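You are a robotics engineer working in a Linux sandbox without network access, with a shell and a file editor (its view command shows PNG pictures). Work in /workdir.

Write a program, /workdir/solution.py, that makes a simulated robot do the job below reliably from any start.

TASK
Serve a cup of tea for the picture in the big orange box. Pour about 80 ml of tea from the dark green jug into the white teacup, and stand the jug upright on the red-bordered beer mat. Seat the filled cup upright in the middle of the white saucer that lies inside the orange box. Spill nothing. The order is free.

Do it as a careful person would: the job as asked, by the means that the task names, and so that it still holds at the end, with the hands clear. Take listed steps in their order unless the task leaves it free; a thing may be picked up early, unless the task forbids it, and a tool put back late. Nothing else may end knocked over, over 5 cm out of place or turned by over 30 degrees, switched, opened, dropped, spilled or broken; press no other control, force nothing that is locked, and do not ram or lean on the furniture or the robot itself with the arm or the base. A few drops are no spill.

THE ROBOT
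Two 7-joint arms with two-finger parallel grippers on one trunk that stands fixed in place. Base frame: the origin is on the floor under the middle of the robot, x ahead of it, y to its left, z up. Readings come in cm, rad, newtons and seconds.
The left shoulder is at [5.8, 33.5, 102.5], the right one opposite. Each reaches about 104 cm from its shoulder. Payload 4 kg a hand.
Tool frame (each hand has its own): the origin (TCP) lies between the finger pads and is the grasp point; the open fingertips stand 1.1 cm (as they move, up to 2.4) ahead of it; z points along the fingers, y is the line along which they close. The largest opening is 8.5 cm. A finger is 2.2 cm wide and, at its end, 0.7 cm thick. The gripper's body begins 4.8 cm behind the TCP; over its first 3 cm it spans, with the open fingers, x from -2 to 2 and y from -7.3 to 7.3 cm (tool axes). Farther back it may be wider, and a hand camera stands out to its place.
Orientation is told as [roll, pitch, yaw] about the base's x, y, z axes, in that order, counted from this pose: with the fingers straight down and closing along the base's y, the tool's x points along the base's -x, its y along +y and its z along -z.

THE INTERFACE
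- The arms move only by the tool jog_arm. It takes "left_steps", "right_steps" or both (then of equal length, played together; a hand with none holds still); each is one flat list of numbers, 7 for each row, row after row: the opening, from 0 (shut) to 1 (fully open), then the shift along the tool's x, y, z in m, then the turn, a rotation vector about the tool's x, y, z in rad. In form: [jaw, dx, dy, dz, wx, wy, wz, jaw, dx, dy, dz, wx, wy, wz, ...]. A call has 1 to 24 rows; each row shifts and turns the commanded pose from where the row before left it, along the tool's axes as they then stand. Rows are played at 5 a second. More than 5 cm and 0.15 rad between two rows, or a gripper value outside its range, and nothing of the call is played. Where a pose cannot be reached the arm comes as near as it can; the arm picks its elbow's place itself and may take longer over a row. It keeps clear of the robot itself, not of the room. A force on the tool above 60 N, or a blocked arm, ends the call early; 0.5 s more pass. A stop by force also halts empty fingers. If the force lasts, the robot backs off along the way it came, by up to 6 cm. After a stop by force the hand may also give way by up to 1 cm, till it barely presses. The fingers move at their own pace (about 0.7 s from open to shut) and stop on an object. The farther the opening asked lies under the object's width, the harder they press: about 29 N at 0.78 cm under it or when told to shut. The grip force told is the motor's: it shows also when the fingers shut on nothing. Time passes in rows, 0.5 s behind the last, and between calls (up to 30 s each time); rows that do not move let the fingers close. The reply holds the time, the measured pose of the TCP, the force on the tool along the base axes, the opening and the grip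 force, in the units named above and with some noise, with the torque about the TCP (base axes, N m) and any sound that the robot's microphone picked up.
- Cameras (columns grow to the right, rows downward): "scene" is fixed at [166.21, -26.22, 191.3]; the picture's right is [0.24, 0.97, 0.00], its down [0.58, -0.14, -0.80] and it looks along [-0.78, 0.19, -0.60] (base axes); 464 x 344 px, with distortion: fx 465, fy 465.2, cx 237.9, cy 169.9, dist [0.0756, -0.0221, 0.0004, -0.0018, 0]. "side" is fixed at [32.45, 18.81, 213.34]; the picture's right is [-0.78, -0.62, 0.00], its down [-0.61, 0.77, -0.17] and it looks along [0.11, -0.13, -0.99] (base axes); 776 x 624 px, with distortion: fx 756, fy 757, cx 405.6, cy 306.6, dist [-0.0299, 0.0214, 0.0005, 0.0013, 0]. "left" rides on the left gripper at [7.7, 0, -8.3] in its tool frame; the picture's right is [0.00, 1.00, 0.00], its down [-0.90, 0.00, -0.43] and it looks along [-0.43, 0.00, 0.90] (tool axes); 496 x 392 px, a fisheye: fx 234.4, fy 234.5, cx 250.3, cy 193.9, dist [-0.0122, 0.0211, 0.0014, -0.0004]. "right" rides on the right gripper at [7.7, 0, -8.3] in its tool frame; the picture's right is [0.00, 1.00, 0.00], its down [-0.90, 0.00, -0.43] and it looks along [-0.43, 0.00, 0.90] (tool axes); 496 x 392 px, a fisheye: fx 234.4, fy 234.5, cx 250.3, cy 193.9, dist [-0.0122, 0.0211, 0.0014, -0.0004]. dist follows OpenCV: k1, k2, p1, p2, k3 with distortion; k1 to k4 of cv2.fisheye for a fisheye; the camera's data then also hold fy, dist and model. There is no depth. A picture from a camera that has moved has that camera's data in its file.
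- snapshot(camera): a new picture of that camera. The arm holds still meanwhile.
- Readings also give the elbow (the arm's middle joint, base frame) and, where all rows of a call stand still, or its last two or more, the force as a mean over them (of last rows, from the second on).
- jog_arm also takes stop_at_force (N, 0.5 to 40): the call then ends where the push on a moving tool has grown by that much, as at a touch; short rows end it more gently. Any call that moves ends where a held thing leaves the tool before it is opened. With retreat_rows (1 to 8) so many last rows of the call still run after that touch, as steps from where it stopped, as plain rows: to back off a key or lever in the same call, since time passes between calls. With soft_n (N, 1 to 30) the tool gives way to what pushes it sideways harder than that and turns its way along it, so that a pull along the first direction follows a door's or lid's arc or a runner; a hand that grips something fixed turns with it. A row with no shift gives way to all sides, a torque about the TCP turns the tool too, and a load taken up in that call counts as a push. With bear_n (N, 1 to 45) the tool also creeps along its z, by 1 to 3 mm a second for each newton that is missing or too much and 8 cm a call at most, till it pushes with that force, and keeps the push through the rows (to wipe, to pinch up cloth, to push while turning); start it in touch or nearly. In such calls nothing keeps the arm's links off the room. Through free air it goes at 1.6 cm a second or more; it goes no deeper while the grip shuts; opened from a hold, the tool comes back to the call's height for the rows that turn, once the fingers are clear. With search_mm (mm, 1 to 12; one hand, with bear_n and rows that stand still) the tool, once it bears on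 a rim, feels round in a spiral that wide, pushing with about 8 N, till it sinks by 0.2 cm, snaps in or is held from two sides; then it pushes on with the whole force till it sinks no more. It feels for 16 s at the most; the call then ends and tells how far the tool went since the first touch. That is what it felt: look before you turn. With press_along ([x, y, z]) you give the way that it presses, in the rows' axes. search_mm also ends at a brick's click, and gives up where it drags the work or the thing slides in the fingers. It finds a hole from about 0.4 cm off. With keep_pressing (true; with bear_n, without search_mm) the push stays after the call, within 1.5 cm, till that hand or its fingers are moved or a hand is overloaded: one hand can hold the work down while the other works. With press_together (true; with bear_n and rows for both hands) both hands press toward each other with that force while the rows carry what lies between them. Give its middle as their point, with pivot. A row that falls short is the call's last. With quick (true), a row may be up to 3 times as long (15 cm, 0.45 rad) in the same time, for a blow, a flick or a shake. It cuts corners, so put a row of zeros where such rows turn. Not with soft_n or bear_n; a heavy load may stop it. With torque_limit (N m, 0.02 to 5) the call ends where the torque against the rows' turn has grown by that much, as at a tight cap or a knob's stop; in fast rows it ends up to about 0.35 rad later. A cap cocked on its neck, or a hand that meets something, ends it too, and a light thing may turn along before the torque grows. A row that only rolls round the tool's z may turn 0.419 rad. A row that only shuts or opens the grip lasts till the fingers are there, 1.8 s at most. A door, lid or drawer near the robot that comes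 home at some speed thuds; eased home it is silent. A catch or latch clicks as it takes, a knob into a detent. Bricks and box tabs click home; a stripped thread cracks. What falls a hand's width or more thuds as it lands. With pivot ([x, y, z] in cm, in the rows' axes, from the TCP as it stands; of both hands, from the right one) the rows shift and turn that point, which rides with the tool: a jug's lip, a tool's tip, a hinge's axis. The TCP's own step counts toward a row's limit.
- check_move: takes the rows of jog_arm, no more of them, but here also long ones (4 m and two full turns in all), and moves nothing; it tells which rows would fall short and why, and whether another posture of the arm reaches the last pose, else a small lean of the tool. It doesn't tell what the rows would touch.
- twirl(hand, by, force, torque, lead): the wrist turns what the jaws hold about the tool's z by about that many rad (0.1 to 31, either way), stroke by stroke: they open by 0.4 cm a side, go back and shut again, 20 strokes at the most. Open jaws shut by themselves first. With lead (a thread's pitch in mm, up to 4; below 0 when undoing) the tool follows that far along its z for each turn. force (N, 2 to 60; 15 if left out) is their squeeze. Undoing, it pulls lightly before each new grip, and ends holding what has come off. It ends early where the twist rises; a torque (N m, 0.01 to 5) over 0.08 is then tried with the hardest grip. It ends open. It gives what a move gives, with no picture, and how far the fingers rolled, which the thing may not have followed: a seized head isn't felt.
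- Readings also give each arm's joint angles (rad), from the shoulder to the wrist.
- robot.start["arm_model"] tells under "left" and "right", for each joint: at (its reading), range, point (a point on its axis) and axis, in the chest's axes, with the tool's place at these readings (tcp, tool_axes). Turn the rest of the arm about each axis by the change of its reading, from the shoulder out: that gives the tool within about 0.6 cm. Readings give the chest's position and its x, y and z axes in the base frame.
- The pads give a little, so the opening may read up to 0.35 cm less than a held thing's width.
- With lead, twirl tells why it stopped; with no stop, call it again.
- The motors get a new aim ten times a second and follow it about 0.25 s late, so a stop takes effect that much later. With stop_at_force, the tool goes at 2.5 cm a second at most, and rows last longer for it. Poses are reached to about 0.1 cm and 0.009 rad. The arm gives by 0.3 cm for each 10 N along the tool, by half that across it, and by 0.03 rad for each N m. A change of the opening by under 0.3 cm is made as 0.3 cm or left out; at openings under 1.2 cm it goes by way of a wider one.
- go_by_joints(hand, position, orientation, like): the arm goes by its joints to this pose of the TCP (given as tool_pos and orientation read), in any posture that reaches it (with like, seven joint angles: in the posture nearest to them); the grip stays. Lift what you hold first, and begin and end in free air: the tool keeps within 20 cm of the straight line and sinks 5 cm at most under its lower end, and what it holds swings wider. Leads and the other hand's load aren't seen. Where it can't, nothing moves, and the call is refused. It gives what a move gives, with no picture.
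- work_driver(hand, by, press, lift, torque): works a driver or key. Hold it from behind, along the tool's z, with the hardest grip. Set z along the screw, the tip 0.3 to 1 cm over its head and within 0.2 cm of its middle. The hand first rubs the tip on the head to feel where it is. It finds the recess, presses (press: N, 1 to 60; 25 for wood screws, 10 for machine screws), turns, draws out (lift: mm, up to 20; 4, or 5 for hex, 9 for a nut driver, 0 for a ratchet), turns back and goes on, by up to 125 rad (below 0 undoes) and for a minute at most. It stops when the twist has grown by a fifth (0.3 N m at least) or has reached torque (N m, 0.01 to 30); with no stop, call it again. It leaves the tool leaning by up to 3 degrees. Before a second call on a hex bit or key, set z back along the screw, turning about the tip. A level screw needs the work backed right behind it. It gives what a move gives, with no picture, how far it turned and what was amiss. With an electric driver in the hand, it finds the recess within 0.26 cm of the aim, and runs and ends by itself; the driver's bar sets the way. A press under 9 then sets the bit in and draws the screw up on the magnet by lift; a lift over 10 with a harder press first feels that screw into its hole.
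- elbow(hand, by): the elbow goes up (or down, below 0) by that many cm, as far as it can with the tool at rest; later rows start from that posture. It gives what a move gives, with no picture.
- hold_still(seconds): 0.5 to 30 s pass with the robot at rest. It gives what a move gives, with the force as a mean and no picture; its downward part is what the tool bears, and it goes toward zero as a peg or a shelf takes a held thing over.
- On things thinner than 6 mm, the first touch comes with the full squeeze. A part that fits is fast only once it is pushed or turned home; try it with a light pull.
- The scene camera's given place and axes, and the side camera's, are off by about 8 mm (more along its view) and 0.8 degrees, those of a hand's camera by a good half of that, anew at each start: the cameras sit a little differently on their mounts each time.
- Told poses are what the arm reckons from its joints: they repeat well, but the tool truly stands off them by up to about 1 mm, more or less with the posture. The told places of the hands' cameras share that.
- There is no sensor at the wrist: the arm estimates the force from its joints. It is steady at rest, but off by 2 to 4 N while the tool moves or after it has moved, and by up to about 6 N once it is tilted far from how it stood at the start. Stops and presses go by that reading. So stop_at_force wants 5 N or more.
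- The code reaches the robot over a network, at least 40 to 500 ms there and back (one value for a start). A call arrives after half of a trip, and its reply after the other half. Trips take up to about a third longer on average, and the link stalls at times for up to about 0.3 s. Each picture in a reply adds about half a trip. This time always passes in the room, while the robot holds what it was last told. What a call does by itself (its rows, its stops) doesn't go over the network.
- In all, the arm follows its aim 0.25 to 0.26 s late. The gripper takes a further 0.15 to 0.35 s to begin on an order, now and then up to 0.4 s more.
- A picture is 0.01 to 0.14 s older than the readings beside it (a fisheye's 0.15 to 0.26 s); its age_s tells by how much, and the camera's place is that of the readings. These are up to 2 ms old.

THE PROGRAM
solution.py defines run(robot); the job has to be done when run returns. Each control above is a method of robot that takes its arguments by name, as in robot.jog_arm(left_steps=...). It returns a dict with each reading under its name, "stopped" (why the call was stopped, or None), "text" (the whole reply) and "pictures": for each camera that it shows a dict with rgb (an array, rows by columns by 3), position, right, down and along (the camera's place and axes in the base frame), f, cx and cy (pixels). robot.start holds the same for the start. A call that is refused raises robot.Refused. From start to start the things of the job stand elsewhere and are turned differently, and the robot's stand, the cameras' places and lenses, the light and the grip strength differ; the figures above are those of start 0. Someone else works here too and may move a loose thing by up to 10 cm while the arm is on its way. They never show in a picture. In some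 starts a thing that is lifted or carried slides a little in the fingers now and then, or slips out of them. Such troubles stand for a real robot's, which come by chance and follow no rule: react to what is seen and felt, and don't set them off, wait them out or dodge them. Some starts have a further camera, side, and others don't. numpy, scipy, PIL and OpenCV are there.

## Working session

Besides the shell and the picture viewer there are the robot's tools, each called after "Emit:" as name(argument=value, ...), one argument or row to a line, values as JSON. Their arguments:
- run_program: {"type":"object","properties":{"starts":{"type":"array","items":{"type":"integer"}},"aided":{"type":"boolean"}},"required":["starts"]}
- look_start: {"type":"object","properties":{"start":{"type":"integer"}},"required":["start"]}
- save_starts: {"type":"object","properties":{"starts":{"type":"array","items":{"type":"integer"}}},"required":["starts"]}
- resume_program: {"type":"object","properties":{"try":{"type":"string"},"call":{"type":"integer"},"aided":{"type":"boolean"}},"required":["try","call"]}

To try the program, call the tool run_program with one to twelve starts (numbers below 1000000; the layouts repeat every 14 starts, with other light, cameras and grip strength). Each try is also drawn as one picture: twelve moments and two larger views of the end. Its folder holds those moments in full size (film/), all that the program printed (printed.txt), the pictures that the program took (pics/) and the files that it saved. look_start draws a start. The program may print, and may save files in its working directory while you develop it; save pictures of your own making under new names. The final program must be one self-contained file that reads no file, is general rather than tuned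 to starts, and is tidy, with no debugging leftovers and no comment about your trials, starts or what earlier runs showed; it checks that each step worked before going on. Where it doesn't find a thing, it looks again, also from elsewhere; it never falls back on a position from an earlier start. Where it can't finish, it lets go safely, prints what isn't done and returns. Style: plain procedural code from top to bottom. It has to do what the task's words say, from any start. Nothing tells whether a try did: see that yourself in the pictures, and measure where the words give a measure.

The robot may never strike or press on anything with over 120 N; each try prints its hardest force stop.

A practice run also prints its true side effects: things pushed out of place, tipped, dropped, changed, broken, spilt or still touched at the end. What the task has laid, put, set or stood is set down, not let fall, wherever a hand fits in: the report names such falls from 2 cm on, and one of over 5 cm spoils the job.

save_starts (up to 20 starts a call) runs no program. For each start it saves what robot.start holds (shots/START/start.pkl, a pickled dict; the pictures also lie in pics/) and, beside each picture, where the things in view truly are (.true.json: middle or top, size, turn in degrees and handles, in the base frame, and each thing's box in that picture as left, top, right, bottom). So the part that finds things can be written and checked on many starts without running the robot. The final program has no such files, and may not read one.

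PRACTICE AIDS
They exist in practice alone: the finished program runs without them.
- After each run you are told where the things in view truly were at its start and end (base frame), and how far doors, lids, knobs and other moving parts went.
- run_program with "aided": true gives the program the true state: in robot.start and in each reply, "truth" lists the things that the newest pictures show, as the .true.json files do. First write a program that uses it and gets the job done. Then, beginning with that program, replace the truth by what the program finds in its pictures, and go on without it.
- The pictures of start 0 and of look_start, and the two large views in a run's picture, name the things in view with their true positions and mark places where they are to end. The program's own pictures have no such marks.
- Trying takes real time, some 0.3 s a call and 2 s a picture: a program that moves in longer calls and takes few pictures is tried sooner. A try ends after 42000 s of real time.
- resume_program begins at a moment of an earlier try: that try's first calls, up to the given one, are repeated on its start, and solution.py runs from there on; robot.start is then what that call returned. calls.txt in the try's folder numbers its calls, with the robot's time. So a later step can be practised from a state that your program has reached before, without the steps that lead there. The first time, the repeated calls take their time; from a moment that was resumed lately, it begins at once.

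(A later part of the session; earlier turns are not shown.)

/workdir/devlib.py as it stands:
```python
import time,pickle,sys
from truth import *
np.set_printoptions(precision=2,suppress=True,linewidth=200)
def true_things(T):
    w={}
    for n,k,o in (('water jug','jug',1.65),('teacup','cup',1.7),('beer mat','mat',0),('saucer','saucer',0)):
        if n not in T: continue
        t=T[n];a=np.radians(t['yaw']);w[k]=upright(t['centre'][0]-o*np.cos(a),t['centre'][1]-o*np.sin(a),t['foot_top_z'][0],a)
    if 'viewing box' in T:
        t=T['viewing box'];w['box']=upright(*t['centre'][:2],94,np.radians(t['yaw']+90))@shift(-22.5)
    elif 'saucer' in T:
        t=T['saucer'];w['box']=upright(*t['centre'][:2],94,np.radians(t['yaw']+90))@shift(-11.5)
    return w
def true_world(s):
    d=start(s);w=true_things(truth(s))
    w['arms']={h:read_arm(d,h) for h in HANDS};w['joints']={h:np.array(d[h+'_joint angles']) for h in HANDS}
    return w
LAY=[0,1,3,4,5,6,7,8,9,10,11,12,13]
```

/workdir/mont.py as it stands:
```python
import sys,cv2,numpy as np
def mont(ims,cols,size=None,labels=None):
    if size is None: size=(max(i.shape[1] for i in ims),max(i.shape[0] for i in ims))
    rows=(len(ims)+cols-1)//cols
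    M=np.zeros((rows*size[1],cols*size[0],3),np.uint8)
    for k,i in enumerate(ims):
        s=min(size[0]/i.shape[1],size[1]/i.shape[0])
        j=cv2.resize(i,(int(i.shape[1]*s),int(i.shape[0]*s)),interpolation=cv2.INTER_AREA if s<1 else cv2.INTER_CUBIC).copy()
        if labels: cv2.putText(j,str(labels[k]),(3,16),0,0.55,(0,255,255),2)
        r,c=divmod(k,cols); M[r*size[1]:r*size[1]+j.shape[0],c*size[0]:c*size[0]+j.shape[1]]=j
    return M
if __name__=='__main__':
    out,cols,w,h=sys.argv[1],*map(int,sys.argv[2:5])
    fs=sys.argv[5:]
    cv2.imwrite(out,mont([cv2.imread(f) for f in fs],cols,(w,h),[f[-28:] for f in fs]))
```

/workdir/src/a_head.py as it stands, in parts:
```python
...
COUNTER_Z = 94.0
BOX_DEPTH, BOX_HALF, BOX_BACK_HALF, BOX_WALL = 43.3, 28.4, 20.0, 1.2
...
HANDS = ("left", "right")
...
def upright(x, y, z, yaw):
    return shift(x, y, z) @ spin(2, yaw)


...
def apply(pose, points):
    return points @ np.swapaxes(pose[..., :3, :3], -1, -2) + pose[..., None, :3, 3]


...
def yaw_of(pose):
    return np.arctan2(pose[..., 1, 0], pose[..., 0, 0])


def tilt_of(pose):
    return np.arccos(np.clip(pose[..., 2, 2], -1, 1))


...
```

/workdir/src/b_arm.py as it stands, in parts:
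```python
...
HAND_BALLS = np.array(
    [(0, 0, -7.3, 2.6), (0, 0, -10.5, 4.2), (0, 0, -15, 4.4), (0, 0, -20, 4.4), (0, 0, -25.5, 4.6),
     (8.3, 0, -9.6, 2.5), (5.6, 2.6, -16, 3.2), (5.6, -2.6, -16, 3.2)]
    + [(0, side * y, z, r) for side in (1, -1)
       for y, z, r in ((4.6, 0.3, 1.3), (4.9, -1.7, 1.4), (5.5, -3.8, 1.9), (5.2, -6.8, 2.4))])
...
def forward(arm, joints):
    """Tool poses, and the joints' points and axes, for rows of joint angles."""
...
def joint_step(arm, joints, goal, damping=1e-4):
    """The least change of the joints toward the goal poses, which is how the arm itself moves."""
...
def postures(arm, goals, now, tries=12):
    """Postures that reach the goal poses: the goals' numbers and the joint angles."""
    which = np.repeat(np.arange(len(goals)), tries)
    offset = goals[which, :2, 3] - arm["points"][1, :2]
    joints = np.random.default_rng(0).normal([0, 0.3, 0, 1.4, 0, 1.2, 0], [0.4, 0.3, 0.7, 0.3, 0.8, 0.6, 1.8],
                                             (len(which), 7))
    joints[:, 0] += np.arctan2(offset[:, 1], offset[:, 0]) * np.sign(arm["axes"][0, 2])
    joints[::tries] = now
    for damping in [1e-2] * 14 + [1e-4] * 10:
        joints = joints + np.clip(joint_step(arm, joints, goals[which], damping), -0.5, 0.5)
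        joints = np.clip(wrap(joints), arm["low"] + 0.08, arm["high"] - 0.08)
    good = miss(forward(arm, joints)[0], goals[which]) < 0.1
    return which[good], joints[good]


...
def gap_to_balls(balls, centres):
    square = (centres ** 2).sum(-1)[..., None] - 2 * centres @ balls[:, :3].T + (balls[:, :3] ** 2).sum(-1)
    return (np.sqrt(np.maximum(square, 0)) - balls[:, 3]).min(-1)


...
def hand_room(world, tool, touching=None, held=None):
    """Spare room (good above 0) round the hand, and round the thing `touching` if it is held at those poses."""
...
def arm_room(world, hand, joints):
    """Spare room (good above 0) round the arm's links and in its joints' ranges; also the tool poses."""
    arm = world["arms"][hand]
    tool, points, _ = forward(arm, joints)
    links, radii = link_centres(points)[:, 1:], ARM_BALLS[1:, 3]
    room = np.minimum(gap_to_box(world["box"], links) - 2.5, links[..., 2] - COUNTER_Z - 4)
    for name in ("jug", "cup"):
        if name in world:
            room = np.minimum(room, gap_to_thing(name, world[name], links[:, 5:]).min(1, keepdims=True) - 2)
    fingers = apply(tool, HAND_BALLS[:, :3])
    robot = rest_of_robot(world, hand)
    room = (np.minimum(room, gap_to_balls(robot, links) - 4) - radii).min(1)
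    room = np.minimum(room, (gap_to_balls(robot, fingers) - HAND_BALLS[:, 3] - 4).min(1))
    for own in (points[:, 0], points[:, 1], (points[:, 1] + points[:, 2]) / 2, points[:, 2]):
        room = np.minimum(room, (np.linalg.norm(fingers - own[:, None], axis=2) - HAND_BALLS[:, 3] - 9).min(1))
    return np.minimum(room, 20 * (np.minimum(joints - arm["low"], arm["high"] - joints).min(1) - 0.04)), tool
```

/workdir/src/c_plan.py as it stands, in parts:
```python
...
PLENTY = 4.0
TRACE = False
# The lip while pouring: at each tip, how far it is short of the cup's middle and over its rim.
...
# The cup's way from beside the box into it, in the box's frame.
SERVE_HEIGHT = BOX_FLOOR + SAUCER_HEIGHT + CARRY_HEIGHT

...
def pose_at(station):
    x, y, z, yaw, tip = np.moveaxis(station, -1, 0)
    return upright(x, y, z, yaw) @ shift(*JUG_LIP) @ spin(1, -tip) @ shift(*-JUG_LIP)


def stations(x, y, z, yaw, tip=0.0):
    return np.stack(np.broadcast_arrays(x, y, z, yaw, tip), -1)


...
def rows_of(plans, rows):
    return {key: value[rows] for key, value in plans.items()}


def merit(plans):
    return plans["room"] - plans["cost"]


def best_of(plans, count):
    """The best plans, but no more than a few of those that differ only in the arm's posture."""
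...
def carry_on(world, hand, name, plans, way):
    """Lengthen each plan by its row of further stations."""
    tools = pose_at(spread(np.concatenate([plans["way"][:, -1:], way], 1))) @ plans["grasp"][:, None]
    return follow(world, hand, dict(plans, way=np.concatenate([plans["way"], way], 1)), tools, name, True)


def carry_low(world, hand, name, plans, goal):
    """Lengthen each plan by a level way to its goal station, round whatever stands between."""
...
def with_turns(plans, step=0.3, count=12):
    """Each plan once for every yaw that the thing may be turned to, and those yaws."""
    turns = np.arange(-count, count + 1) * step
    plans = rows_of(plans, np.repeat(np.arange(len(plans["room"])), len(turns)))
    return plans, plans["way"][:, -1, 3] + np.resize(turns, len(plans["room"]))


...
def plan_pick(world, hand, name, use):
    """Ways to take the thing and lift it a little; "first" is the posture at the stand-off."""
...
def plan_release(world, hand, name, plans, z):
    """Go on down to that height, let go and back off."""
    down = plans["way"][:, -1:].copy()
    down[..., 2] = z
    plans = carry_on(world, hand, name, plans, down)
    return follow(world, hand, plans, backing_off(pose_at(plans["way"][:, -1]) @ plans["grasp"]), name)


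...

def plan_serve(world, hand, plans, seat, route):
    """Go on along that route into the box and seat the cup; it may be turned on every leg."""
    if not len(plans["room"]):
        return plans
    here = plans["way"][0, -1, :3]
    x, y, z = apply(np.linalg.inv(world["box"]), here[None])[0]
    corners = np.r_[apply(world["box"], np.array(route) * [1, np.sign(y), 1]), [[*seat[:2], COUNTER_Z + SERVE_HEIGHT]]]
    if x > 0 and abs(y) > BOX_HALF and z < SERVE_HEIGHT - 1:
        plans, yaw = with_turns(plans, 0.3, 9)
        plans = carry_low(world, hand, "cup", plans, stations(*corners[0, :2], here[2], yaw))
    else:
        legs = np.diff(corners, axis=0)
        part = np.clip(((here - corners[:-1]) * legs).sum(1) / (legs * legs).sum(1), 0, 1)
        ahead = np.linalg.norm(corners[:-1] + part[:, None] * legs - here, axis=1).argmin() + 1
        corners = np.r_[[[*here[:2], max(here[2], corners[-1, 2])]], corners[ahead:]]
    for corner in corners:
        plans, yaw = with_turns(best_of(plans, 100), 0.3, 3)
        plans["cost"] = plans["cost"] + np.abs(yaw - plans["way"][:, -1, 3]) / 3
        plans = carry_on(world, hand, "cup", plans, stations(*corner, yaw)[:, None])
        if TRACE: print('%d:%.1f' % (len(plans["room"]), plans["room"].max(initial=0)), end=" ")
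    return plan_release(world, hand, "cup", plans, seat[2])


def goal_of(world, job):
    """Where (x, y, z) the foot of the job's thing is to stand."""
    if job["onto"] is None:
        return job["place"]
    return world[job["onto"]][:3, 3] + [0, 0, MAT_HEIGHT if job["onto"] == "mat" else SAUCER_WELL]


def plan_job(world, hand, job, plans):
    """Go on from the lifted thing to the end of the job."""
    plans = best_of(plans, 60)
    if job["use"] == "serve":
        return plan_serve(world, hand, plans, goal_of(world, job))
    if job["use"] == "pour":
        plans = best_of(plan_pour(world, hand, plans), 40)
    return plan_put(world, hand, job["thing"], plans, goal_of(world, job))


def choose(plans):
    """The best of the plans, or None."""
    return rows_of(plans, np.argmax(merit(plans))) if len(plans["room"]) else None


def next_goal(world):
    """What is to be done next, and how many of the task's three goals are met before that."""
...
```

```bash
cd /workdir && python - <<'E'
s=open('src/c_plan.py').read()
i=s.index('def plan_serve');j=s.index('def goal_of')
s=s[:i]+'''def plan_seat(world, hand, plans, seat, corners=()):
    """Go on by these corners to the seat, turning the cup on each leg as needed, and let go there."""
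    for corner in [*corners, seat[:2]]:
        plans, yaw = with_turns(best_of(plans, 100), 0.3, 2)
        plans["cost"] = plans["cost"] + np.abs(yaw - plans["way"][:, -1, 3]) / 3
        plans = carry_on(world, hand, "cup", plans, stations(*corner, COUNTER_Z + SERVE_HEIGHT, yaw)[:, None])
    return plan_release(world, hand, "cup", plans, seat[2])


def plan_detour(world, hand, plans, seat):
    """Search, step by step and at any height, for a way past the robot's own body to the box's opening."""
    chance, visited, to_box = np.random.default_rng(0), set(), np.linalg.inv(world["box"])
    for _ in range(22):
        x, y, z = apply(to_box, plans["way"][:, -1, :3]).T
        served = plan_seat(world, hand, rows_of(plans, (x > -10) & (np.abs(y) < 16) & (z < 26)), seat)
        if len(served["room"]) or not len(x):
            break
        far = np.linalg.norm([np.where(np.abs(y) > BOX_HALF, x + 8, x), y, (z - SERVE_HEIGHT) / 2], axis=0)
        plans = rows_of(plans, np.argsort(far / 8 - merit(plans))[:250].repeat(7))
        step = chance.normal(size=(len(plans["room"]), 4))
        way = plans["way"][:, -1] + np.pad(step / np.linalg.norm(step, axis=1)[:, None] * [10, 10, 10, 0.55], ((0, 0), (0, 1)))
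        way[:, 2] = np.maximum(way[:, 2], COUNTER_Z + SERVE_HEIGHT)
        plans = carry_on(world, hand, "cup", plans, way[:, None])
        plans = rows_of(plans, np.argsort(-merit(plans)))
        cells = np.c_[plans["way"][:, -1, :3] / 7, plans["joints"][:, :5] / 0.6, plans["grasp"][:, 2, 2] * 8].round()
        fresh = np.zeros(len(cells), bool)
        for k, cell in enumerate(map(tuple, cells)):
            fresh[k] = cell not in visited
            visited.add(cell)
        plans = rows_of(plans, fresh)
        if TRACE: print('%d:%d' % (len(plans["room"]), far.min()), end=" ")
    return served


def plan_serve(world, hand, plans, seat):
    """Go on round the box's front edge, low if there is room for that, and seat the cup."""
    if not len(plans["room"]):
        return plans
    here = plans["way"][0, -1]
    x, y, z = apply(np.linalg.inv(world["box"]), here[None, :3])[0]
    corners = apply(world["box"], np.c_[ROUND_THE_EDGE * [1, np.sign(y)], np.zeros(4)])[:, :2]
    if x > 0 and abs(y) > BOX_HALF and z < SERVE_HEIGHT:
        plans, yaw = with_turns(plans, 0.3, 9)
        plans = carry_low(world, hand, "cup", plans, stations(*corners[0], here[2], yaw))
    else:
        corners = np.r_[[here[:2]], corners[(ROUND_THE_EDGE[:, 1] < abs(y) - 1) & (x < 0)]]
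    served = plan_seat(world, hand, plans, seat, corners)
    return served if len(served["room"]) or not world["detours"] else plan_detour(world, hand, best_of(plans, 250), seat)


'''+s[j:]
s=s.replace('''SERVE_HEIGHT = BOX''','''ROUND_THE_EDGE = np.array([(1.0, 11), (-7.8, 4), (-7.8, -5), (-1.0, -14)]) + [0, BOX_HALF]
SERVE_HEIGHT = BOX''')
open('src/c_plan.py','w').write(s)
s=open('src/b_arm.py').read()
s=s.replace('''    fingers = apply(tool, HAND_BALLS[:, :3])
    robot =''','''    loaded = np.r_[HAND_BALLS, [(0, 0, 0, 5.0)]]
    fingers = apply(tool, loaded[:, :3])
    robot =''').replace("(gap_to_balls(robot, fingers) - HAND_BALLS[:, 3] - 4)","(gap_to_balls(robot, fingers) - loaded[:, 3] - 3)").replace("axis=2) - HAND_BALLS[:, 3] - 9)","axis=2) - loaded[:, 3] - 8)")
open('src/b_arm.py','w').write(s)
E
cat > p3.py <<'E'
exec(open('dv.py').read())
TRACE=True
for s in map(int,sys.argv[2:]):
    w=true_world(s);w.update(other_makes_way=True,margin=float(sys.argv[1]),ml=80,jug=w['mat'],detours=True);B=np.linalg.inv(w['box'])
    for h in HANDS:
        P=best_of(plan_pick(w,h,'cup','serve'),60)
        t=time.time();job=next_goal(w)[0];print(s,h[0],end=' ')
        b=choose(plan_serve(w,h,P,goal_of(w,job)))
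        print(b and '=> %.1f %d %s'%(b['room'],round(np.degrees(np.arccos(-b['grasp'][2,2]))),np.c_[apply(B,b['way'][2:,:3]),np.degrees(b['way'][2:,3])].round().astype(int).tolist()),'%.1fs'%(time.time()-t))
E
OMP_NUM_THREADS=1 python p3.py 0.7 1 4 9 11 13
```

```text
1 l 459:40 547:33 605:28 596:21 572:16 553:9 529:9 474:12 484:13 => 1.1 46 [[13, 43, 2, -115], [1, 39, 2, -132], [-8, 40, 10, -142], [-17, 39, 10, -143], [-22, 36, 10, -157], [-21, 27, 15, -154], [-20, 25, 10, -143], [-13, 24, 10, -124], [-14, 19, 10, -102], [-9, 17, 10, -75], [-8, 14, 19, -82], [12, 0, 10, -48], [12, 0, 7, -48]] 1.7s
1 r 9:40 17:37 37:39 56:32 108:26 203:26 372:20 => 0.7 46 [[13, 43, 2, -72], [1, 39, 2, -46], [-5, 37, 10, -32], [-6, 42, 10, -24], [-10, 33, 10, -23], [-12, 23, 13, -19], [-18, 19, 17, -34], [-10, 22, 19, -44], [-10, 13, 15, -51], [12, 0, 10, -51], [12, 0, 7, -51]] 0.5s
4 l 415:40 597:35 578:35 667:35 704:35 637:34 614:33 550:30 505:27 573:23 576:23 607:22 544:16 605:32 562:32 561:31 613:31 566:31 537:30 574:33 532:25 548:30 None 3.3s
4 r 324:40 423:35 451:32 469:32 481:33 452:31 460:30 483:26 458:25 413:27 402:26 391:25 433:22 477:20 410:28 528:23 431:24 411:22 363:20 369:18 396:13 392:7 None 3.1s
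9 l 396:40 397:34 487:29 516:24 545:21 531:16 511:14 489:9 492:4 456:0 424:4 485:2 => 1.0 46 [[8, 37, 2, -189], [1, 39, 2, -215], [-6, 37, 10, -209], [-10, 34, 10, -189], [-16, 27, 10, -195], [-21, 19, 12, -203], [-17, 15, 10, -183], [-20, 13, 19, -197], [-13, 7, 19, -187], [-13, 1, 12, -188], [-6, -4, 14, -173], [-14, -6, 12, -154], [-14, -2, 10, -148], [-8, -8, 14, -159], [11, 0, 10, -125], [11, 0, 7, -125]] 2.0s
9 r None 0.0s
11 l 395:40 585:33 591:30 661:24 585:19 => 1.1 46 [[4, 40, 2, -68], [1, 39, 2, -60], [-5, 38, 10, -40], [-11, 32, 10, -53], [-11, 27, 10, -71], [-9, 17, 10, -66], [-4, 14, 15, -47], [12, 0, 10, -13], [12, 0, 7, -13]] 1.1s
11 r => 1.3 46 [[4, 40, 2, -86], [1, 39, 2, -94], [1, 39, 10, -94], [-8, 32, 10, -111], [-8, 23, 10, -111], [-1, 14, 10, -77], [12, 0, 10, -77], [12, 0, 7, -77]] 0.5s
13 l 401:40 531:36 587:36 609:36 557:36 606:36 545:33 528:33 508:32 518:28 547:21 538:15 598:22 596:13 635:24 578:23 580:17 580:24 566:17 611:33 565:27 587:29 None 3.2s
13 r 365:40 408:35 483:35 531:32 495:31 495:30 506:32 471:28 408:28 471:29 465:32 499:28 470:29 424:27 443:28 447:31 482:28 489:31 464:27 475:25 381:26 405:26 None 3.1s
```

```bash
cd /workdir && sed -i 's/for _ in range(22):/for _ in range(60):/' src/c_plan.py && (OMP_NUM_THREADS=1 python p3.py 0.7 4 13 > my/o0.txt & OMP_NUM_THREADS=1 python p3.py 1.3 4 13 > my/o1.txt; wait; cat my/o0.txt my/o1.txt)
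```

```text
4 l 415:40 597:35 578:35 667:35 704:35 637:34 614:33 550:30 505:27 573:23 576:23 607:22 544:16 605:32 562:32 561:31 613:31 566:31 537:30 574:33 532:25 548:30 513:32 520:31 524:25 565:27 509:24 419:20 407:22 479:26 468:30 464:25 520:22 570:32 577:30 534:33 531:28 515:29 478:27 404:22 470:21 472:24 500:31 487:28 460:32 464:30 473:28 444:34 441:34 401:31 448:36 488:35 535:37 494:36 501:38 508:37 490:37 504:38 488:37 488:39 None 8.7s
4 r 324:40 423:35 451:32 469:32 481:33 452:31 460:30 483:26 458:25 413:27 402:26 391:25 433:22 477:20 410:28 528:23 431:24 411:22 363:20 369:18 396:13 392:7 340:9 342:8 351:3 388:3 421:2 422:2 373:3 330:5 345:8 311:3 347:4 288:12 296:6 271:4 => 0.8 58 [[1, 44, 2, -36], [1, 39, 2, -44], [6, 45, 10, -34], [14, 41, 15, -35], [19, 41, 23, -28], [16, 47, 30, -17], [7, 46, 32, -9], [8, 46, 42, 0], [17, 42, 41, -8], [24, 36, 43, -20], [25, 33, 53, -23], [32, 39, 49, -12], [28, 46, 52, 3], [25, 50, 50, 30], [20, 42, 51, 40], [13, 47, 49, 28], [20, 46, 44, 20], [15, 41, 50, 15], [21, 37, 49, -7], [22, 35, 59, 2], [24, 39, 52, 21], [19, 37, 51, 48], [10, 36, 50, 34], [13, 46, 50, 26], [16, 51, 53, 50], [11, 43, 51, 61], [1, 46, 51, 55], [-4, 51, 54, 37], [3, 44, 56, 41], [-1, 41, 51, 60], [-9, 38, 53, 47], [-7, 32, 48, 66], [-8, 26, 49, 40], [-12, 20, 42, 35], [-14, 15, 35, 25], [-10, 8, 37, 8], [-3, 5, 31, -5], [-6, 5, 24, -22], [12, 0, 10, -22], [12, 0, 7, -22]] 5.1s
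13 l 401:40 531:36 587:36 609:36 557:36 606:36 545:33 528:33 508:32 518:28 547:21 538:15 598:22 596:13 635:24 578:23 580:17 580:24 566:17 611:33 565:27 587:29 564:31 556:31 555:30 593:33 579:29 576:31 545:24 472:20 450:13 450:33 493:31 439:30 461:31 460:27 474:32 428:33 488:31 484:36 479:33 465:35 485:36 555:35 532:36 586:39 488:37 519:39 487:38 497:36 472:38 537:35 473:31 493:24 486:22 488:20 483:16 434:8 442:9 408:14 None 9.2s
13 r 365:40 408:35 483:35 531:32 495:31 495:30 506:32 471:28 408:28 471:29 465:32 499:28 470:29 424:27 443:28 447:31 482:28 489:31 464:27 475:25 381:26 405:26 397:24 431:21 419:26 400:29 425:26 415:19 413:14 418:5 394:5 425:2 324:1 377:3 383:1 388:2 370:6 386:8 => 0.8 46 [[6, 42, 2, -75], [1, 39, 2, -83], [8, 37, 10, -64], [16, 37, 10, -83], [25, 34, 13, -73], [17, 37, 10, -69], [17, 38, 20, -59], [24, 40, 26, -52], [25, 33, 29, -32], [29, 41, 29, -18], [26, 47, 24, 2], [23, 43, 33, 8], [23, 47, 42, 5], [29, 42, 46, -11], [30, 34, 40, -21], [29, 37, 39, 9], [27, 36, 47, -5], [20, 38, 44, -23], [22, 37, 34, -31], [26, 34, 40, -15], [21, 39, 46, -5], [19, 44, 38, 0], [17, 39, 45, -10], [16, 39, 46, 21], [15, 39, 39, 43], [13, 43, 43, 66], [4, 43, 43, 76], [-2, 47, 40, 95], [-5, 50, 31, 91], [-8, 46, 22, 97], [-15, 43, 26, 80], [-11, 37, 20, 73], [-12, 31, 21, 48], [-10, 36, 30, 48], [-11, 27, 29, 61], [-8, 22, 21, 52], [-4, 14, 25, 62], [-8, 16, 31, 40], [-14, 21, 26, 31], [-8, 14, 22, 29], [12, 0, 10, 29], [12, 0, 7, 29]] 5.2s
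4 l 391:40 584:35 603:35 593:34 585:34 578:34 552:32 522:31 523:31 535:27 526:26 489:20 511:24 488:31 514:29 459:33 568:32 506:31 514:29 499:31 530:28 499:26 454:27 467:24 417:31 502:28 474:31 503:33 590:33 572:35 563:32 530:34 541:31 472:29 464:33 442:32 414:33 415:32 429:32 476:33 493:36 507:35 470:30 434:35 401:32 428:34 481:32 384:34 456:30 436:34 445:31 476:31 512:36 529:27 479:32 483:28 453:22 430:38 450:35 414:38 None 8.5s
4 r 290:40 392:35 384:35 450:33 434:29 485:33 368:30 395:25 357:27 358:26 386:26 468:27 414:26 403:29 432:28 407:29 387:27 399:27 415:32 421:31 393:29 344:25 295:26 247:28 342:25 382:28 370:31 337:27 342:27 392:23 388:22 408:25 375:32 364:32 341:32 365:33 301:32 337:25 307:20 372:21 304:25 358:31 362:29 396:23 359:17 346:10 351:11 368:17 335:32 376:34 371:38 317:35 284:39 332:41 415:37 400:39 381:40 401:38 355:42 358:39 None 7.8s
13 l 362:40 474:35 578:36 600:37 572:37 541:38 533:31 515:34 454:30 439:32 449:30 473:23 488:17 527:18 559:26 526:21 542:14 531:37 532:38 492:31 533:31 580:34 523:33 479:36 428:33 418:32 439:34 429:33 430:32 460:31 473:32 469:34 458:32 418:29 448:30 481:30 500:36 499:35 470:34 405:34 424:31 373:30 402:28 409:28 409:32 385:30 412:36 395:35 422:34 442:32 366:33 304:33 343:35 387:32 535:37 620:36 584:40 574:42 519:39 529:41 None 8.6s
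13 r 314:40 395:35 440:37 473:36 456:37 442:36 456:38 445:35 412:31 414:29 418:30 383:31 401:34 411:33 434:35 422:33 395:29 365:29 399:31 371:31 430:34 476:32 411:31 383:24 321:22 358:25 409:25 => 1.5 46 [[6, 42, 2, -75], [1, 39, 2, -83], [8, 37, 10, -64], [10, 46, 10, -52], [18, 43, 10, -43], [24, 43, 18, -42], [21, 35, 23, -31], [30, 39, 22, -39], [28, 36, 32, -36], [22, 38, 32, -13], [30, 37, 36, -5], [22, 36, 43, -7], [23, 38, 50, 15], [16, 45, 48, 16], [14, 41, 52, 41], [15, 40, 43, 58], [6, 38, 44, 66], [-3, 42, 43, 78], [2, 48, 42, 99], [-6, 51, 37, 102], [-10, 48, 28, 95], [-17, 44, 24, 80], [-13, 36, 20, 81], [-9, 30, 27, 73], [-8, 22, 23, 57], [-11, 28, 30, 63], [-14, 20, 25, 54], [-7, 23, 24, 34], [-10, 14, 25, 31], [12, 0, 10, 31], [12, 0, 7, 31]] 3.6s
```

```bash
cd /workdir && python - <<'E'
s=open('src/c_plan.py').read()
i=s.index('def plan_detour');j=s.index('def plan_serve')
s=s[:i]+'''def levelled(arm, paths, grasp):
    """The postures near these paths in which the held thing stands upright."""
    joints, grasp = paths.reshape(-1, 7), grasp.repeat(paths.shape[1], 0)
    for _ in range(2):
        thing = forward(arm, joints)[0] @ np.linalg.inv(grasp)
        goal = upright(*thing[:, :3, 3].T, yaw_of(thing)) @ grasp
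        joints = joints + np.clip(joint_step(arm, joints, goal, 3e-3), -0.4, 0.4)
    return joints.reshape(paths.shape)


def path_room(world, hand, paths, grasp):
    """Spare room along paths of the joints on which the cup is carried upright."""
    joints = (paths[:, :-1, None] + np.diff(paths, axis=1)[:, :, None] * [[1 / 3], [2 / 3], [1]]).reshape(-1, 7)
    room, tool = arm_room(world, hand, joints)
    cup = tool @ np.linalg.inv(grasp).repeat(len(joints) // len(paths), 0)
    room = np.minimum(room, hand_room(world, tool, "cup", cup))
    room = np.minimum(room, np.minimum(5 - 25 * tilt_of(cup), cup[:, 2, 3] - COUNTER_Z - SERVE_HEIGHT + 2))
    return room.reshape(len(paths), -1)


def plan_detour(world, hand, plans, seat):
    """Go on to the seat by the joints, past the robot's own body. Straight paths are bent till one has room."""
    arm, chance, count = world["arms"][hand], np.random.default_rng(0), 160
    kinds, kind = np.unique(plans["grasp"], axis=0, return_inverse=True)
    over = stations(*seat[:2], COUNTER_Z + SERVE_HEIGHT, chance.uniform(-np.pi, np.pi, 600))
    which, joints = postures(arm, pose_at(over) @ kinds[np.arange(600) % len(kinds)], world["joints"][hand], 4)
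    ends = {"grasp": kinds[which % len(kinds)], "kind": which % len(kinds), "joints": joints, "over": joints,
            "way": over[which, None], "room": np.full(len(which), PLENTY)}
    ends = plan_release(world, hand, "cup", ends, seat[2])
    first, last = np.nonzero(kind.reshape(-1, 1) == ends["kind"])
    length = np.linalg.norm(plans["joints"][first] - ends["over"][last], axis=1)
    pairs = np.argsort(length * chance.uniform(1, 2, len(length)))[:count]
    plans, ends = rows_of(plans, first[pairs]), rows_of(ends, last[pairs])
    if not len(pairs):
        return plans
    part = np.linspace(0, 1, 11)[:, None]
    plans.update(path=plans["joints"][:, None] + (ends["over"] - plans["joints"])[:, None] * part,
                 way=np.concatenate([plans["way"], ends["way"]], 1), room=np.minimum(plans["room"], ends["room"]),
                 rating=np.full(len(pairs), -np.inf), least=np.zeros(len(pairs)))
    for turn in range(60):
        size = (len(plans["room"]), 1, 1)
        window = np.exp(-((part - chance.uniform(0, 1, size)) / chance.uniform(0.1, 0.5, size)) ** 2)
        trial = plans["path"] + window * chance.normal(size=size[:2] + (7,)) * chance.uniform(0.02, 0.3, size)
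        trial[:, 1:-1] = levelled(arm, 0.8 * trial[:, 1:-1] + 0.1 * (trial[:, :-2] + trial[:, 2:]), plans["grasp"])
        trial[:, ::10] = plans["path"][:, ::10]
        room = path_room(world, hand, trial, plans["grasp"])
        rating = np.minimum(room - 2, 0).sum(1) + room.min(1) - np.square(np.diff(trial, axis=1)).sum((1, 2))
        better = rating > plans["rating"]
        for key, value in (("path", trial), ("rating", rating), ("least", room.min(1))):
            plans[key][better] = value[better]
        if turn % 5 == 4:
            plans = rows_of(plans, np.resize(np.argsort(-plans["rating"])[:count // 2], count))
            if TRACE: print('%.0f:%.1f' % (plans["rating"].max(), plans["least"].max()), end=" ")
    plans["room"] = np.minimum(plans["room"], plans["least"])
    return rows_of(plans, plans["room"] > world["margin"])


'''+s[j:]
s=s.replace('''    return served if len(served["room"]) or not world["detours"] else plan_detour(world, hand, best_of(plans, 250), seat)''','''    if len(served["room"]) or not len(plans["room"]):
        return served
    raised = plans["way"][:, -1:].copy()
    raised[..., 2] = np.maximum(raised[..., 2], COUNTER_Z + SERVE_HEIGHT)
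    return plan_detour(world, hand, carry_on(world, hand, "cup", best_of(plans, 300), raised), seat)''')
open('src/c_plan.py','w').write(s)
E
cat > p3.py <<'E'
exec(open('dv.py').read())
TRACE=True
for s in map(int,sys.argv[2:]):
    w=true_world(s);w.update(other_makes_way=True,margin=float(sys.argv[1]),ml=80,jug=w['mat'],detours=True);B=np.linalg.inv(w['box'])
    for h in HANDS:
        P=best_of(plan_pick(w,h,'cup','serve'),60)
        t=time.time();job=next_goal(w)[0];print(s,h[0],end=' ')
        b=choose(plan_serve(w,h,P,goal_of(w,job)))
        print(b and '=> %.1f %d'%(b['room'],round(np.degrees(np.arccos(-b['grasp'][2,2])))),'%.1fs'%(time.time()-t))
        if b and 'path' in b: print(np.c_[b['path'],(B@forward(w['arms'][h],b['path'])[0]@np.linalg.inv(b['grasp']))[:,:3,3].round()][::2])
E
(OMP_NUM_THREADS=1 python p3.py 0.7 4 1 > my/o0.txt 2>&1 & OMP_NUM_THREADS=1 python p3.py 0.7 13 9 > my/o1.txt 2>&1; wait; cat my/o0.txt my/o1.txt)
```

```text
4 l Traceback (most recent call last):
  File "/workdir/p3.py", line 8, in <module>
    b=choose(plan_serve(w,h,P,goal_of(w,job)))
             ~~~~~~~~~~^^^^^^^^^^^^^^^^^^^^^^
  File "<string>", line 268, in plan_serve
  File "<string>", line 102, in carry_on
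ValueError: all the input array dimensions except for the concatenation axis must match exactly, but along dimension 0, the array at index 0 has size 300 and the array at index 1 has size 346
13 l Traceback (most recent call last):
  File "/workdir/p3.py", line 8, in <module>
    b=choose(plan_serve(w,h,P,goal_of(w,job)))
             ~~~~~~~~~~^^^^^^^^^^^^^^^^^^^^^^
  File "<string>", line 268, in plan_serve
  File "<string>", line 102, in carry_on
ValueError: all the input array dimensions except for the concatenation axis must match exactly, but along dimension 0, the array at index 0 has size 300 and the array at index 1 has size 305
```

```bash
cd /workdir && python - <<'E'
s=open('src/c_plan.py').read()
s=s.replace('''    raised = plans["way"][:, -1:].copy()''','''    plans = best_of(plans, 300)
    raised = plans["way"][:, -1:].copy()''').replace('carry_on(world, hand, "cup", best_of(plans, 300), raised)','carry_on(world, hand, "cup", plans, raised)')
open('src/c_plan.py','w').write(s)
E
(OMP_NUM_THREADS=1 python p3.py 0.7 4 1 > my/o0.txt 2>&1 & OMP_NUM_THREADS=1 python p3.py 0.7 13 9 > my/o1.txt 2>&1; wait; cat my/o0.txt my/o1.txt)
```

```text
4 l None 0.6s
4 r -64:-6.6 -38:-6.3 -33:-5.9 -26:-4.4 -25:-4.4 -23:-4.7 -17:-0.9 -17:-0.9 -17:-3.1 -15:-0.8 -15:-0.8 -15:-0.8 None 4.9s
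1 l -47:-4.4 -18:-0.4 -17:-0.4 -9:0.2 -9:0.6 -3:1.1 -2:1.7 -0:2.0 0:2.0 0:2.0 0:2.0 0:2.0 => 2.0 46 4.9s
[[ -0.94   0.74  -2.13   2.18   0.76   0.65  -0.2    1.    39.    10.  ]
 [ -0.65   0.31  -2.14   2.05   0.58   0.5   -0.42 -13.    25.    14.  ]
 [ -0.13   0.28  -1.65   1.87   0.66   0.55  -0.5  -10.    19.    15.  ]
 [  0.42   0.17  -1.07   1.8    0.61   0.53  -0.62 -10.    15.    15.  ]
 [  0.98   0.31  -0.46   1.58   0.78   0.66  -0.92  -1.    10.    14.  ]
 [  1.25   0.72  -0.06   0.98   0.7    0.9   -1.    12.    -0.    10.  ]]
1 r -40:-3.1 -24:-1.5 -10:-1.1 -9:-0.0 -9:0.1 -9:0.6 -1:1.8 -1:1.8 -1:1.9 -0:2.0 -0:2.0 -0:2.0 => 1.3 46 4.9s
[[  1.57   0.23   0.09   1.77   0.84   1.25  -1.87   1.    39.    10.  ]
 [  1.74  -0.16   0.27   1.96   0.8    0.88  -1.18  -3.    41.    17.  ]
 [  1.95  -0.68   0.21   2.07   0.45   1.    -0.44 -17.    31.    21.  ]
 [  1.52  -0.83   0.37   2.18   0.22   0.95   0.07  -9.    23.    17.  ]
 [  0.95  -0.73   0.65   2.24   0.06   0.78   0.5    4.    10.    13.  ]
 [  0.91  -0.55   1.1    2.16  -0.17   0.7    1.    11.    -0.    10.  ]]
13 l None 0.6s
13 r -43:-6.4 -36:-6.4 -26:-5.5 -22:-2.0 -19:-2.0 -19:-2.0 -18:-4.0 -18:-4.0 -18:-3.6 -16:-3.1 -16:-3.1 -16:-3.1 None 5.0s
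9 l -63:-8.3 -31:-4.9 -23:-0.8 -4:1.9 -2:2.0 -2:2.0 -2:2.0 -1:2.0 -1:2.0 -1:2.0 -1:2.0 -1:2.0 => 2.0 46 5.3s
[[  0.92  -0.79   1.35   1.91  -0.03   1.57   1.69   1.    39.    10.  ]
 [  0.91  -0.87   0.66   1.63  -0.07   1.67   0.8   -5.    35.    28.  ]
 [  0.84  -0.8   -0.01   1.74   0.25   1.44  -0.3  -11.    28.    30.  ]
 [  1.07  -0.42  -0.13   1.79   0.62   1.32  -1.02 -13.    14.    27.  ]
 [  1.11   0.05   0.09   1.65   0.8    1.31  -1.5   -6.     2.    21.  ]
 [  0.79   0.63   0.32   1.17   0.61   1.53  -1.8   11.    -0.    10.  ]]
9 r None 0.0s
```

```bash
cd /workdir && python - <<'E'
s=open('src/c_plan.py').read()
i=s.index('def plan_serve');j=s.index('def goal_of')
s=s[:i]+'''def plan_serve(world, hand, plans, seat):
    """Go on round the box's front edge, low if there is room for that, and seat the cup."""
    if not len(plans["room"]):
        return plans
    here = plans["way"][0, -1]
    x, y, z = apply(np.linalg.inv(world["box"]), here[None, :3])[0]
    corners = apply(world["box"], np.c_[ROUND_THE_EDGE * [1, np.sign(y)], np.zeros(4)])[:, :2]
    if x > 0 and abs(y) > BOX_HALF and z < SERVE_HEIGHT:
        turned, yaw = with_turns(best_of(plans, 60), 0.3, 9)
        turned = carry_low(world, hand, "cup", turned, stations(*corners[0], here[2], yaw))
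        served = plan_seat(world, hand, turned, seat, corners)
    else:
        ahead = (ROUND_THE_EDGE[:, 1] < abs(y) - 1) & (x < 0)
        served = plan_seat(world, hand, plans, seat, [here[:2], *corners[ahead]])
    if len(served["room"]):
        return served
    raised = plans["way"][:, -1:].copy()
    raised[..., 2] = max(here[2], COUNTER_Z + SERVE_HEIGHT)
    return plan_detour(world, hand, carry_on(world, hand, "cup", plans, raised), seat)


'''+s[j:]
s=s.replace('''    plans = best_of(plans, 60)
    if job["use"] == "serve":
        return plan_serve(world, hand, plans, goal_of(world, job))
''','''    if job["use"] == "serve":
        return plan_serve(world, hand, plans, goal_of(world, job))
    plans = best_of(plans, 60)
''')
s=s.replace('''    arm, chance, count = world["arms"][hand], np.random.default_rng(0), 160
''','''    if not len(plans["room"]):
        return plans
    arm, chance, count = world["arms"][hand], np.random.default_rng(SEED), 400
''').replace('TRACE = False','TRACE, SEED = False, 0')
s=s.replace('''        if turn % 5 == 4:
            plans = rows_of(plans, np.resize(np.argsort(-plans["rating"])[:count // 2], count))
''','''        if turn % 8 == 7:
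            plans = rows_of(plans, np.resize(np.argsort(-plans["rating"])[:count >> 1 + turn // 8], 160))
''').replace('for turn in range(60):','for turn in range(64):').replace('count >> 1 + turn // 8','max(count >> 2 + turn // 8, 4)')
s=s.replace('    return rows_of(plans, plans["room"] > world["margin"])\n\n\ndef plan_serve','    return rows_of(plans, plans["room"] > (-99 if TRACE else world["margin"]))\n\n\ndef plan_serve')
open('src/c_plan.py','w').write(s)
E
sed -i "s/P=best_of(plan_pick(w,h,'cup','serve'),60)/P=plan_pick(w,h,'cup','serve')/; s/\[::2\])/)/; s/for h in HANDS:/for h,SEED in (('right',0),('right',1)):/" p3.py
(OMP_NUM_THREADS=1 python p3.py 0.7 4 > my/o0.txt 2>&1 & OMP_NUM_THREADS=1 python p3.py 0.7 13 > my/o1.txt 2>&1; wait; cat my/o0.txt my/o1.txt)
```

```text
4 r -29:-5.2 -21:-4.4 -20:-4.4 -15:-3.2 -15:-3.2 -12:-1.8 -12:-1.9 -12:-1.9 => -1.9 46 6.0s
[[  1.42   0.09   0.39   1.96   0.67   1.53  -2.2    0.    49.    10.  ]
 [  1.62   0.1    0.35   1.88   0.62   1.66  -2.25  -7.    49.    12.  ]
 [  1.65   0.07   0.29   1.87   0.63   1.69  -2.24  -8.    49.    13.  ]
 [  1.55   0.02   0.21   1.91   0.68   1.65  -2.18  -7.    50.    13.  ]
 [  1.36  -0.01   0.07   1.97   0.74   1.54  -2.09  -4.    51.    13.  ]
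 [  1.1   -0.01  -0.17   2.     0.79   1.41  -2.01  -4.    54.    12.  ]
 [  0.78   0.04  -0.55   1.98   0.86   1.32  -1.95  -8.    58.    11.  ]
 [  0.54   0.11  -0.95   1.91   0.94   1.3   -1.88 -14.    63.    12.  ]
 [  0.31   0.04  -1.09   1.87   0.9    1.19  -1.65 -15.    65.    15.  ]
 [ -0.01  -0.29  -0.64   1.91   0.52   0.98  -1.08   3.    56.    19.  ]
 [ -0.22  -0.9    0.62   2.33   0.96   0.94  -0.7   12.     0.    10.  ]]
4 r -61:-6.9 -30:-5.5 -24:-5.2 -16:-3.4 -16:-3.9 -13:-2.0 -13:-2.4 -13:-2.4 => -2.4 46 5.5s
[[  1.09  -0.03  -0.05   2.08   0.76   1.44  -2.11   0.    49.    10.  ]
 [  0.96  -0.09  -0.07   2.13   0.79   1.4   -2.06   4.    47.    10.  ]
 [  0.83  -0.14  -0.1    2.17   0.8    1.36  -2.01   6.    45.    10.  ]
 [  0.7   -0.16  -0.19   2.16   0.8    1.33  -1.95   7.    44.    11.  ]
 [  0.56  -0.16  -0.32   2.13   0.78   1.32  -1.9    6.    45.    12.  ]
 [  0.38  -0.15  -0.49   2.12   0.77   1.3   -1.89   6.    46.    11.  ]
 [  0.24  -0.12  -0.74   2.08   0.77   1.26  -1.87   2.    50.    11.  ]
 [  0.14  -0.07  -1.06   2.05   0.8    1.2   -1.84  -5.    56.    11.  ]
 [  0.03  -0.11  -1.23   2.05   0.8    1.05  -1.7  -11.    59.    11.  ]
 [ -0.01  -0.3   -0.58   2.09   0.59   0.83  -1.17   6.    54.    14.  ]
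 [ -0.32  -0.81   0.59   2.35   0.94   0.87  -0.77  12.     0.    10.  ]]
13 r -35:-4.8 -28:-6.2 -22:-0.5 -15:0.3 -5:2.0 -4:1.3 -3:1.6 -2:1.7 => 1.2 46 5.7s
[[ -2.13  -1.04  -1.35   1.47  -0.23   1.77  -1.42  12.    45.    10.  ]
 [ -1.88  -1.03  -1.01   1.46  -0.16   1.85  -1.1    5.    44.    19.  ]
 [ -1.75  -1.07  -0.67   1.51  -0.08   1.91  -0.78  -3.    38.    25.  ]
 [ -1.74  -1.13  -0.37   1.58   0.     1.92  -0.48  -9.    32.    27.  ]
 [ -1.8   -1.08  -0.16   1.56   0.08   1.87  -0.24 -12.    26.    30.  ]
 [ -1.88  -0.92   0.04   1.53   0.05   1.73   0.01 -12.    18.    34.  ]
 [ -1.98  -0.71   0.31   1.61  -0.13   1.48   0.43 -12.     6.    33.  ]
 [ -2.05  -0.52   0.51   1.78  -0.36   1.29   0.9  -11.    -3.    27.  ]
 [ -2.05  -0.36   0.62   1.94  -0.57   1.23   1.33  -8.    -6.    20.  ]
 [ -2.    -0.16   0.62   2.04  -0.75   1.27   1.75  -0.    -5.    14.  ]
 [ -1.98   0.03   0.33   2.01  -0.83   1.34   2.01  11.    -0.    10.  ]]
13 r -50:-7.2 -26:-5.2 -26:-4.6 -20:-5.5 -18:-5.3 -18:-5.5 -18:-5.6 -18:-5.6 => -5.6 46 5.7s
[[ 0.68  0.34  0.35  1.64  0.49  1.72 -2.31 12.   45.   10.  ]
 [ 0.71  0.28  0.09  1.69  0.62  1.66 -2.27  9.   50.   10.  ]
 [ 0.74  0.26 -0.04  1.63  0.72  1.65 -2.12  8.   56.   13.  ]
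 [ 0.75  0.27 -0.07  1.44  0.79  1.68 -1.87  8.   62.   19.  ]
 [ 0.75  0.28 -0.06  1.21  0.82  1.7  -1.58  9.   67.   26.  ]
 [ 0.75  0.24 -0.04  1.04  0.81  1.69 -1.29 10.   68.   32.  ]
 [ 0.77  0.16 -0.03  1.    0.76  1.64 -1.05  8.   68.   37.  ]
 [ 0.86  0.06 -0.03  1.06  0.66  1.54 -0.88  2.   70.   38.  ]
 [ 1.01 -0.01  0.02  1.16  0.54  1.38 -0.71 -6.   72.   38.  ]
 [ 0.83 -0.17  0.17  1.31  0.43  1.3  -0.51  6.   64.   37.  ]
 [-0.08 -1.13  0.83  2.14  0.8   1.05 -0.04 11.    0.   10.  ]]
```

```bash
cd /workdir && python - <<'E'
s=open('src/c_plan.py').read()
s=s.replace('''def levelled(arm, paths, grasp):
    """The postures near these paths in which the held thing stands upright."""
    joints, grasp = paths.reshape(-1, 7), grasp.repeat(paths.shape[1], 0)
    for _ in range(2):
        thing = forward(arm, joints)[0] @ np.linalg.inv(grasp)
        goal = upright(*thing[:, :3, 3].T, yaw_of(thing)) @ grasp
''','''def levelled(arm, paths, grasp, places=None):
    """The postures near these paths in which the held thing stands upright, at those places if any are given."""
    joints, grasp = paths.reshape(-1, 7), grasp.repeat(paths.shape[1], 0)
    for _ in range(2 if places is None else 6):
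        thing = forward(arm, joints)[0] @ np.linalg.inv(grasp)
        goal = upright(*(thing[:, :3, 3] if places is None else places.reshape(-1, 3)).T, yaw_of(thing)) @ grasp
''')
s=s.replace('''    return room.reshape(len(paths), -1)
''','''    places = cup[:, :3, 3].reshape(len(paths), -1, 3)
    strides = np.linalg.norm(np.diff(places, axis=1, prepend=places[:, :1]), axis=2)
    return np.minimum(room.reshape(len(paths), -1), 14 - 2 * strides)
''')
s=s.replace('''    for turn in range(64):
''','''    here, edge = plans["way"][0, -3, :3], apply(world["box"], np.array([[-9.0, side * BOX_HALF, SERVE_HEIGHT]]))[0]
    there = ends["way"][0, 0, :3]
    bulge = edge - (here + there) / 2 + chance.uniform(0, 30, (len(pairs), 1, 1)) * [0, 0, 1]
    places = here + (there - here) * part + 4 * part * (1 - part) * bulge
    plans["path"][:, 1:-1] = levelled(arm, plans["path"], plans["grasp"], places)[:, 1:-1]
    for turn in range(64):
''').replace('def plan_detour(world, hand, plans, seat):','def plan_detour(world, hand, plans, seat, side):').replace('raised), seat)','raised), seat, np.sign(y))')
open('src/c_plan.py','w').write(s)
s=open('src/b_arm.py').read()
s=s.replace('''    joints = np.random.default_rng(0).normal([0, 0.3, 0, 1.4, 0, 1.2, 0], [0.4, 0.3, 0.7, 0.3, 0.8, 0.6, 1.8],
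                                             (len(which), 7))
''','''    scatter = np.resize([1, 1, 2.5], (len(which), 1)) * [0.4, 0.3, 0.7, 0.2, 0.8, 0.4, 1.2]
    joints = np.random.default_rng(0).normal([0, 0.3, 0, 1.4, 0, 1.2, 0], scatter)
''')
open('src/b_arm.py','w').write(s)
E
sed -i "s/round()\])/round()][::2])/; s/('right',1))/('right',1),('right',2))/" p3.py
(OMP_NUM_THREADS=1 python p3.py 0.7 4 > my/o0.txt 2>&1 & OMP_NUM_THREADS=1 python p3.py 0.7 13 > my/o1.txt 2>&1; wait; cat my/o0.txt my/o1.txt)
```

```text
4 r -37:-1.2 -18:-0.6 -3:1.5 -3:1.5 -1:1.8 -0:2.0 0:2.0 0:2.0 => 0.7 46 5.3s
[[  0.04  -0.3   -0.85   2.18   0.65   1.07  -1.65   0.    49.    10.  ]
 [  0.36  -0.79  -0.47   1.99   0.32   1.39  -0.95  -7.    38.    21.  ]
 [  0.27  -0.99  -0.38   1.73   0.18   1.72  -0.63 -13.    29.    27.  ]
 [ -0.13  -1.05  -0.21   1.76   0.38   1.81  -0.6   -7.    18.    27.  ]
 [ -0.52  -0.99   0.07   2.11   0.69   1.5   -0.82  -2.     4.    19.  ]
 [ -0.44  -0.72   0.54   2.36   0.91   0.79  -0.82  12.     0.    10.  ]]
4 r -13:0.1 -3:1.5 0:1.9 0:1.9 0:1.9 0:2.0 0:2.0 0:2.0 => 1.2 46 5.2s
[[  0.04  -0.3   -0.85   2.18   0.65   1.07  -1.65   0.    49.    10.  ]
 [  0.41  -0.68  -0.62   2.16   0.39   1.28  -1.3   -7.    40.    15.  ]
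 [  0.34  -0.9   -0.61   2.03   0.27   1.58  -1.16 -10.    32.    17.  ]
 [  0.22  -1.05  -0.53   1.95   0.23   1.73  -0.98 -12.    26.    19.  ]
 [ -0.21  -1.05  -0.14   2.05   0.53   1.64  -0.82  -2.    13.    20.  ]
 [ -0.26  -0.87   0.61   2.34   0.95   0.91  -0.72  12.     0.    10.  ]]
4 r -38:-2.4 -3:1.7 -3:1.7 -2:1.9 -1:2.0 -1:2.0 -1:2.0 -1:2.0 => 2.0 46 5.2s
[[  0.04  -0.3   -0.85   2.18   0.65   1.07  -1.65   0.    49.    10.  ]
 [  0.11  -0.83  -0.31   1.74   0.16   1.5   -0.5   -7.    36.    29.  ]
 [ -0.21  -1.02  -0.04   1.57  -0.04   1.79  -0.02 -11.    27.    31.  ]
 [ -0.54  -1.07   0.35   1.72  -0.05   1.73   0.48  -8.    18.    27.  ]
 [ -0.49  -0.83   1.     1.82  -0.09   1.58   1.27  -0.     8.    19.  ]
 [ -0.14  -0.56   1.6    1.88  -0.26   1.22   1.63  12.     0.    10.  ]]
13 r -54:-2.8 -41:-1.6 -14:0.4 -10:0.9 -8:0.8 -6:1.3 -4:1.6 -3:1.7 => 1.7 46 6.0s
[[ -1.94  -0.86  -1.5    1.6   -0.06   1.55  -1.49  12.    45.    10.  ]
 [ -1.76  -1.08  -0.74   1.51  -0.21   1.81  -0.75   2.    42.    23.  ]
 [ -1.72  -1.13  -0.21   1.54  -0.08   1.92  -0.22  -9.    32.    29.  ]
 [ -1.94  -1.01   0.13   1.65   0.     1.7    0.15 -13.    19.    30.  ]
 [ -2.18  -0.71   0.28   1.98  -0.33   1.23   0.73  -7.     4.    23.  ]
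 [ -2.01  -0.37  -0.03   2.32  -0.78   0.64   1.12  11.     0.    10.  ]]
13 r -28:-1.7 -15:0.0 -10:1.1 -8:1.3 -6:1.4 -2:1.4 -2:1.4 -2:1.4 => 1.0 46 5.7s
[[ -0.57  -0.29  -0.95   2.16   0.64   0.99  -1.59  12.    45.    10.  ]
 [  0.01  -0.79  -0.59   2.2    0.29   1.21  -1.1   -3.    40.    14.  ]
 [  0.08  -1.03  -0.39   1.93   0.07   1.5   -0.56 -11.    36.    22.  ]
 [ -0.22  -1.08   0.01   1.65   0.06   1.76  -0.03 -10.    25.    29.  ]
 [ -0.48  -1.08   0.52   1.71   0.43   1.56   0.22  -5.     2.    25.  ]
 [ -0.04  -1.17   0.83   2.11   0.8    1.11   0.01  11.    -0.    10.  ]]
13 r -29:-3.0 -25:-1.2 -8:1.0 -4:1.5 -2:1.7 -1:1.8 -1:1.8 -0:2.0 => 1.1 46 5.5s
[[ -0.57  -0.29  -0.95   2.16   0.64   0.99  -1.59  12.    45.    10.  ]
 [  0.07  -0.89  -0.53   2.11   0.2    1.31  -0.9   -6.    39.    17.  ]
 [  0.12  -1.07  -0.28   1.77   0.13   1.71  -0.46 -12.    30.    26.  ]
 [ -0.28  -1.09  -0.12   1.77   0.29   1.74  -0.4   -7.    21.    26.  ]
 [ -0.53  -1.07   0.19   2.1    0.59   1.39  -0.48  -1.     7.    19.  ]
 [ -0.29  -0.91   0.81   2.25   0.79   0.82  -0.25  11.     0.    10.  ]]
```

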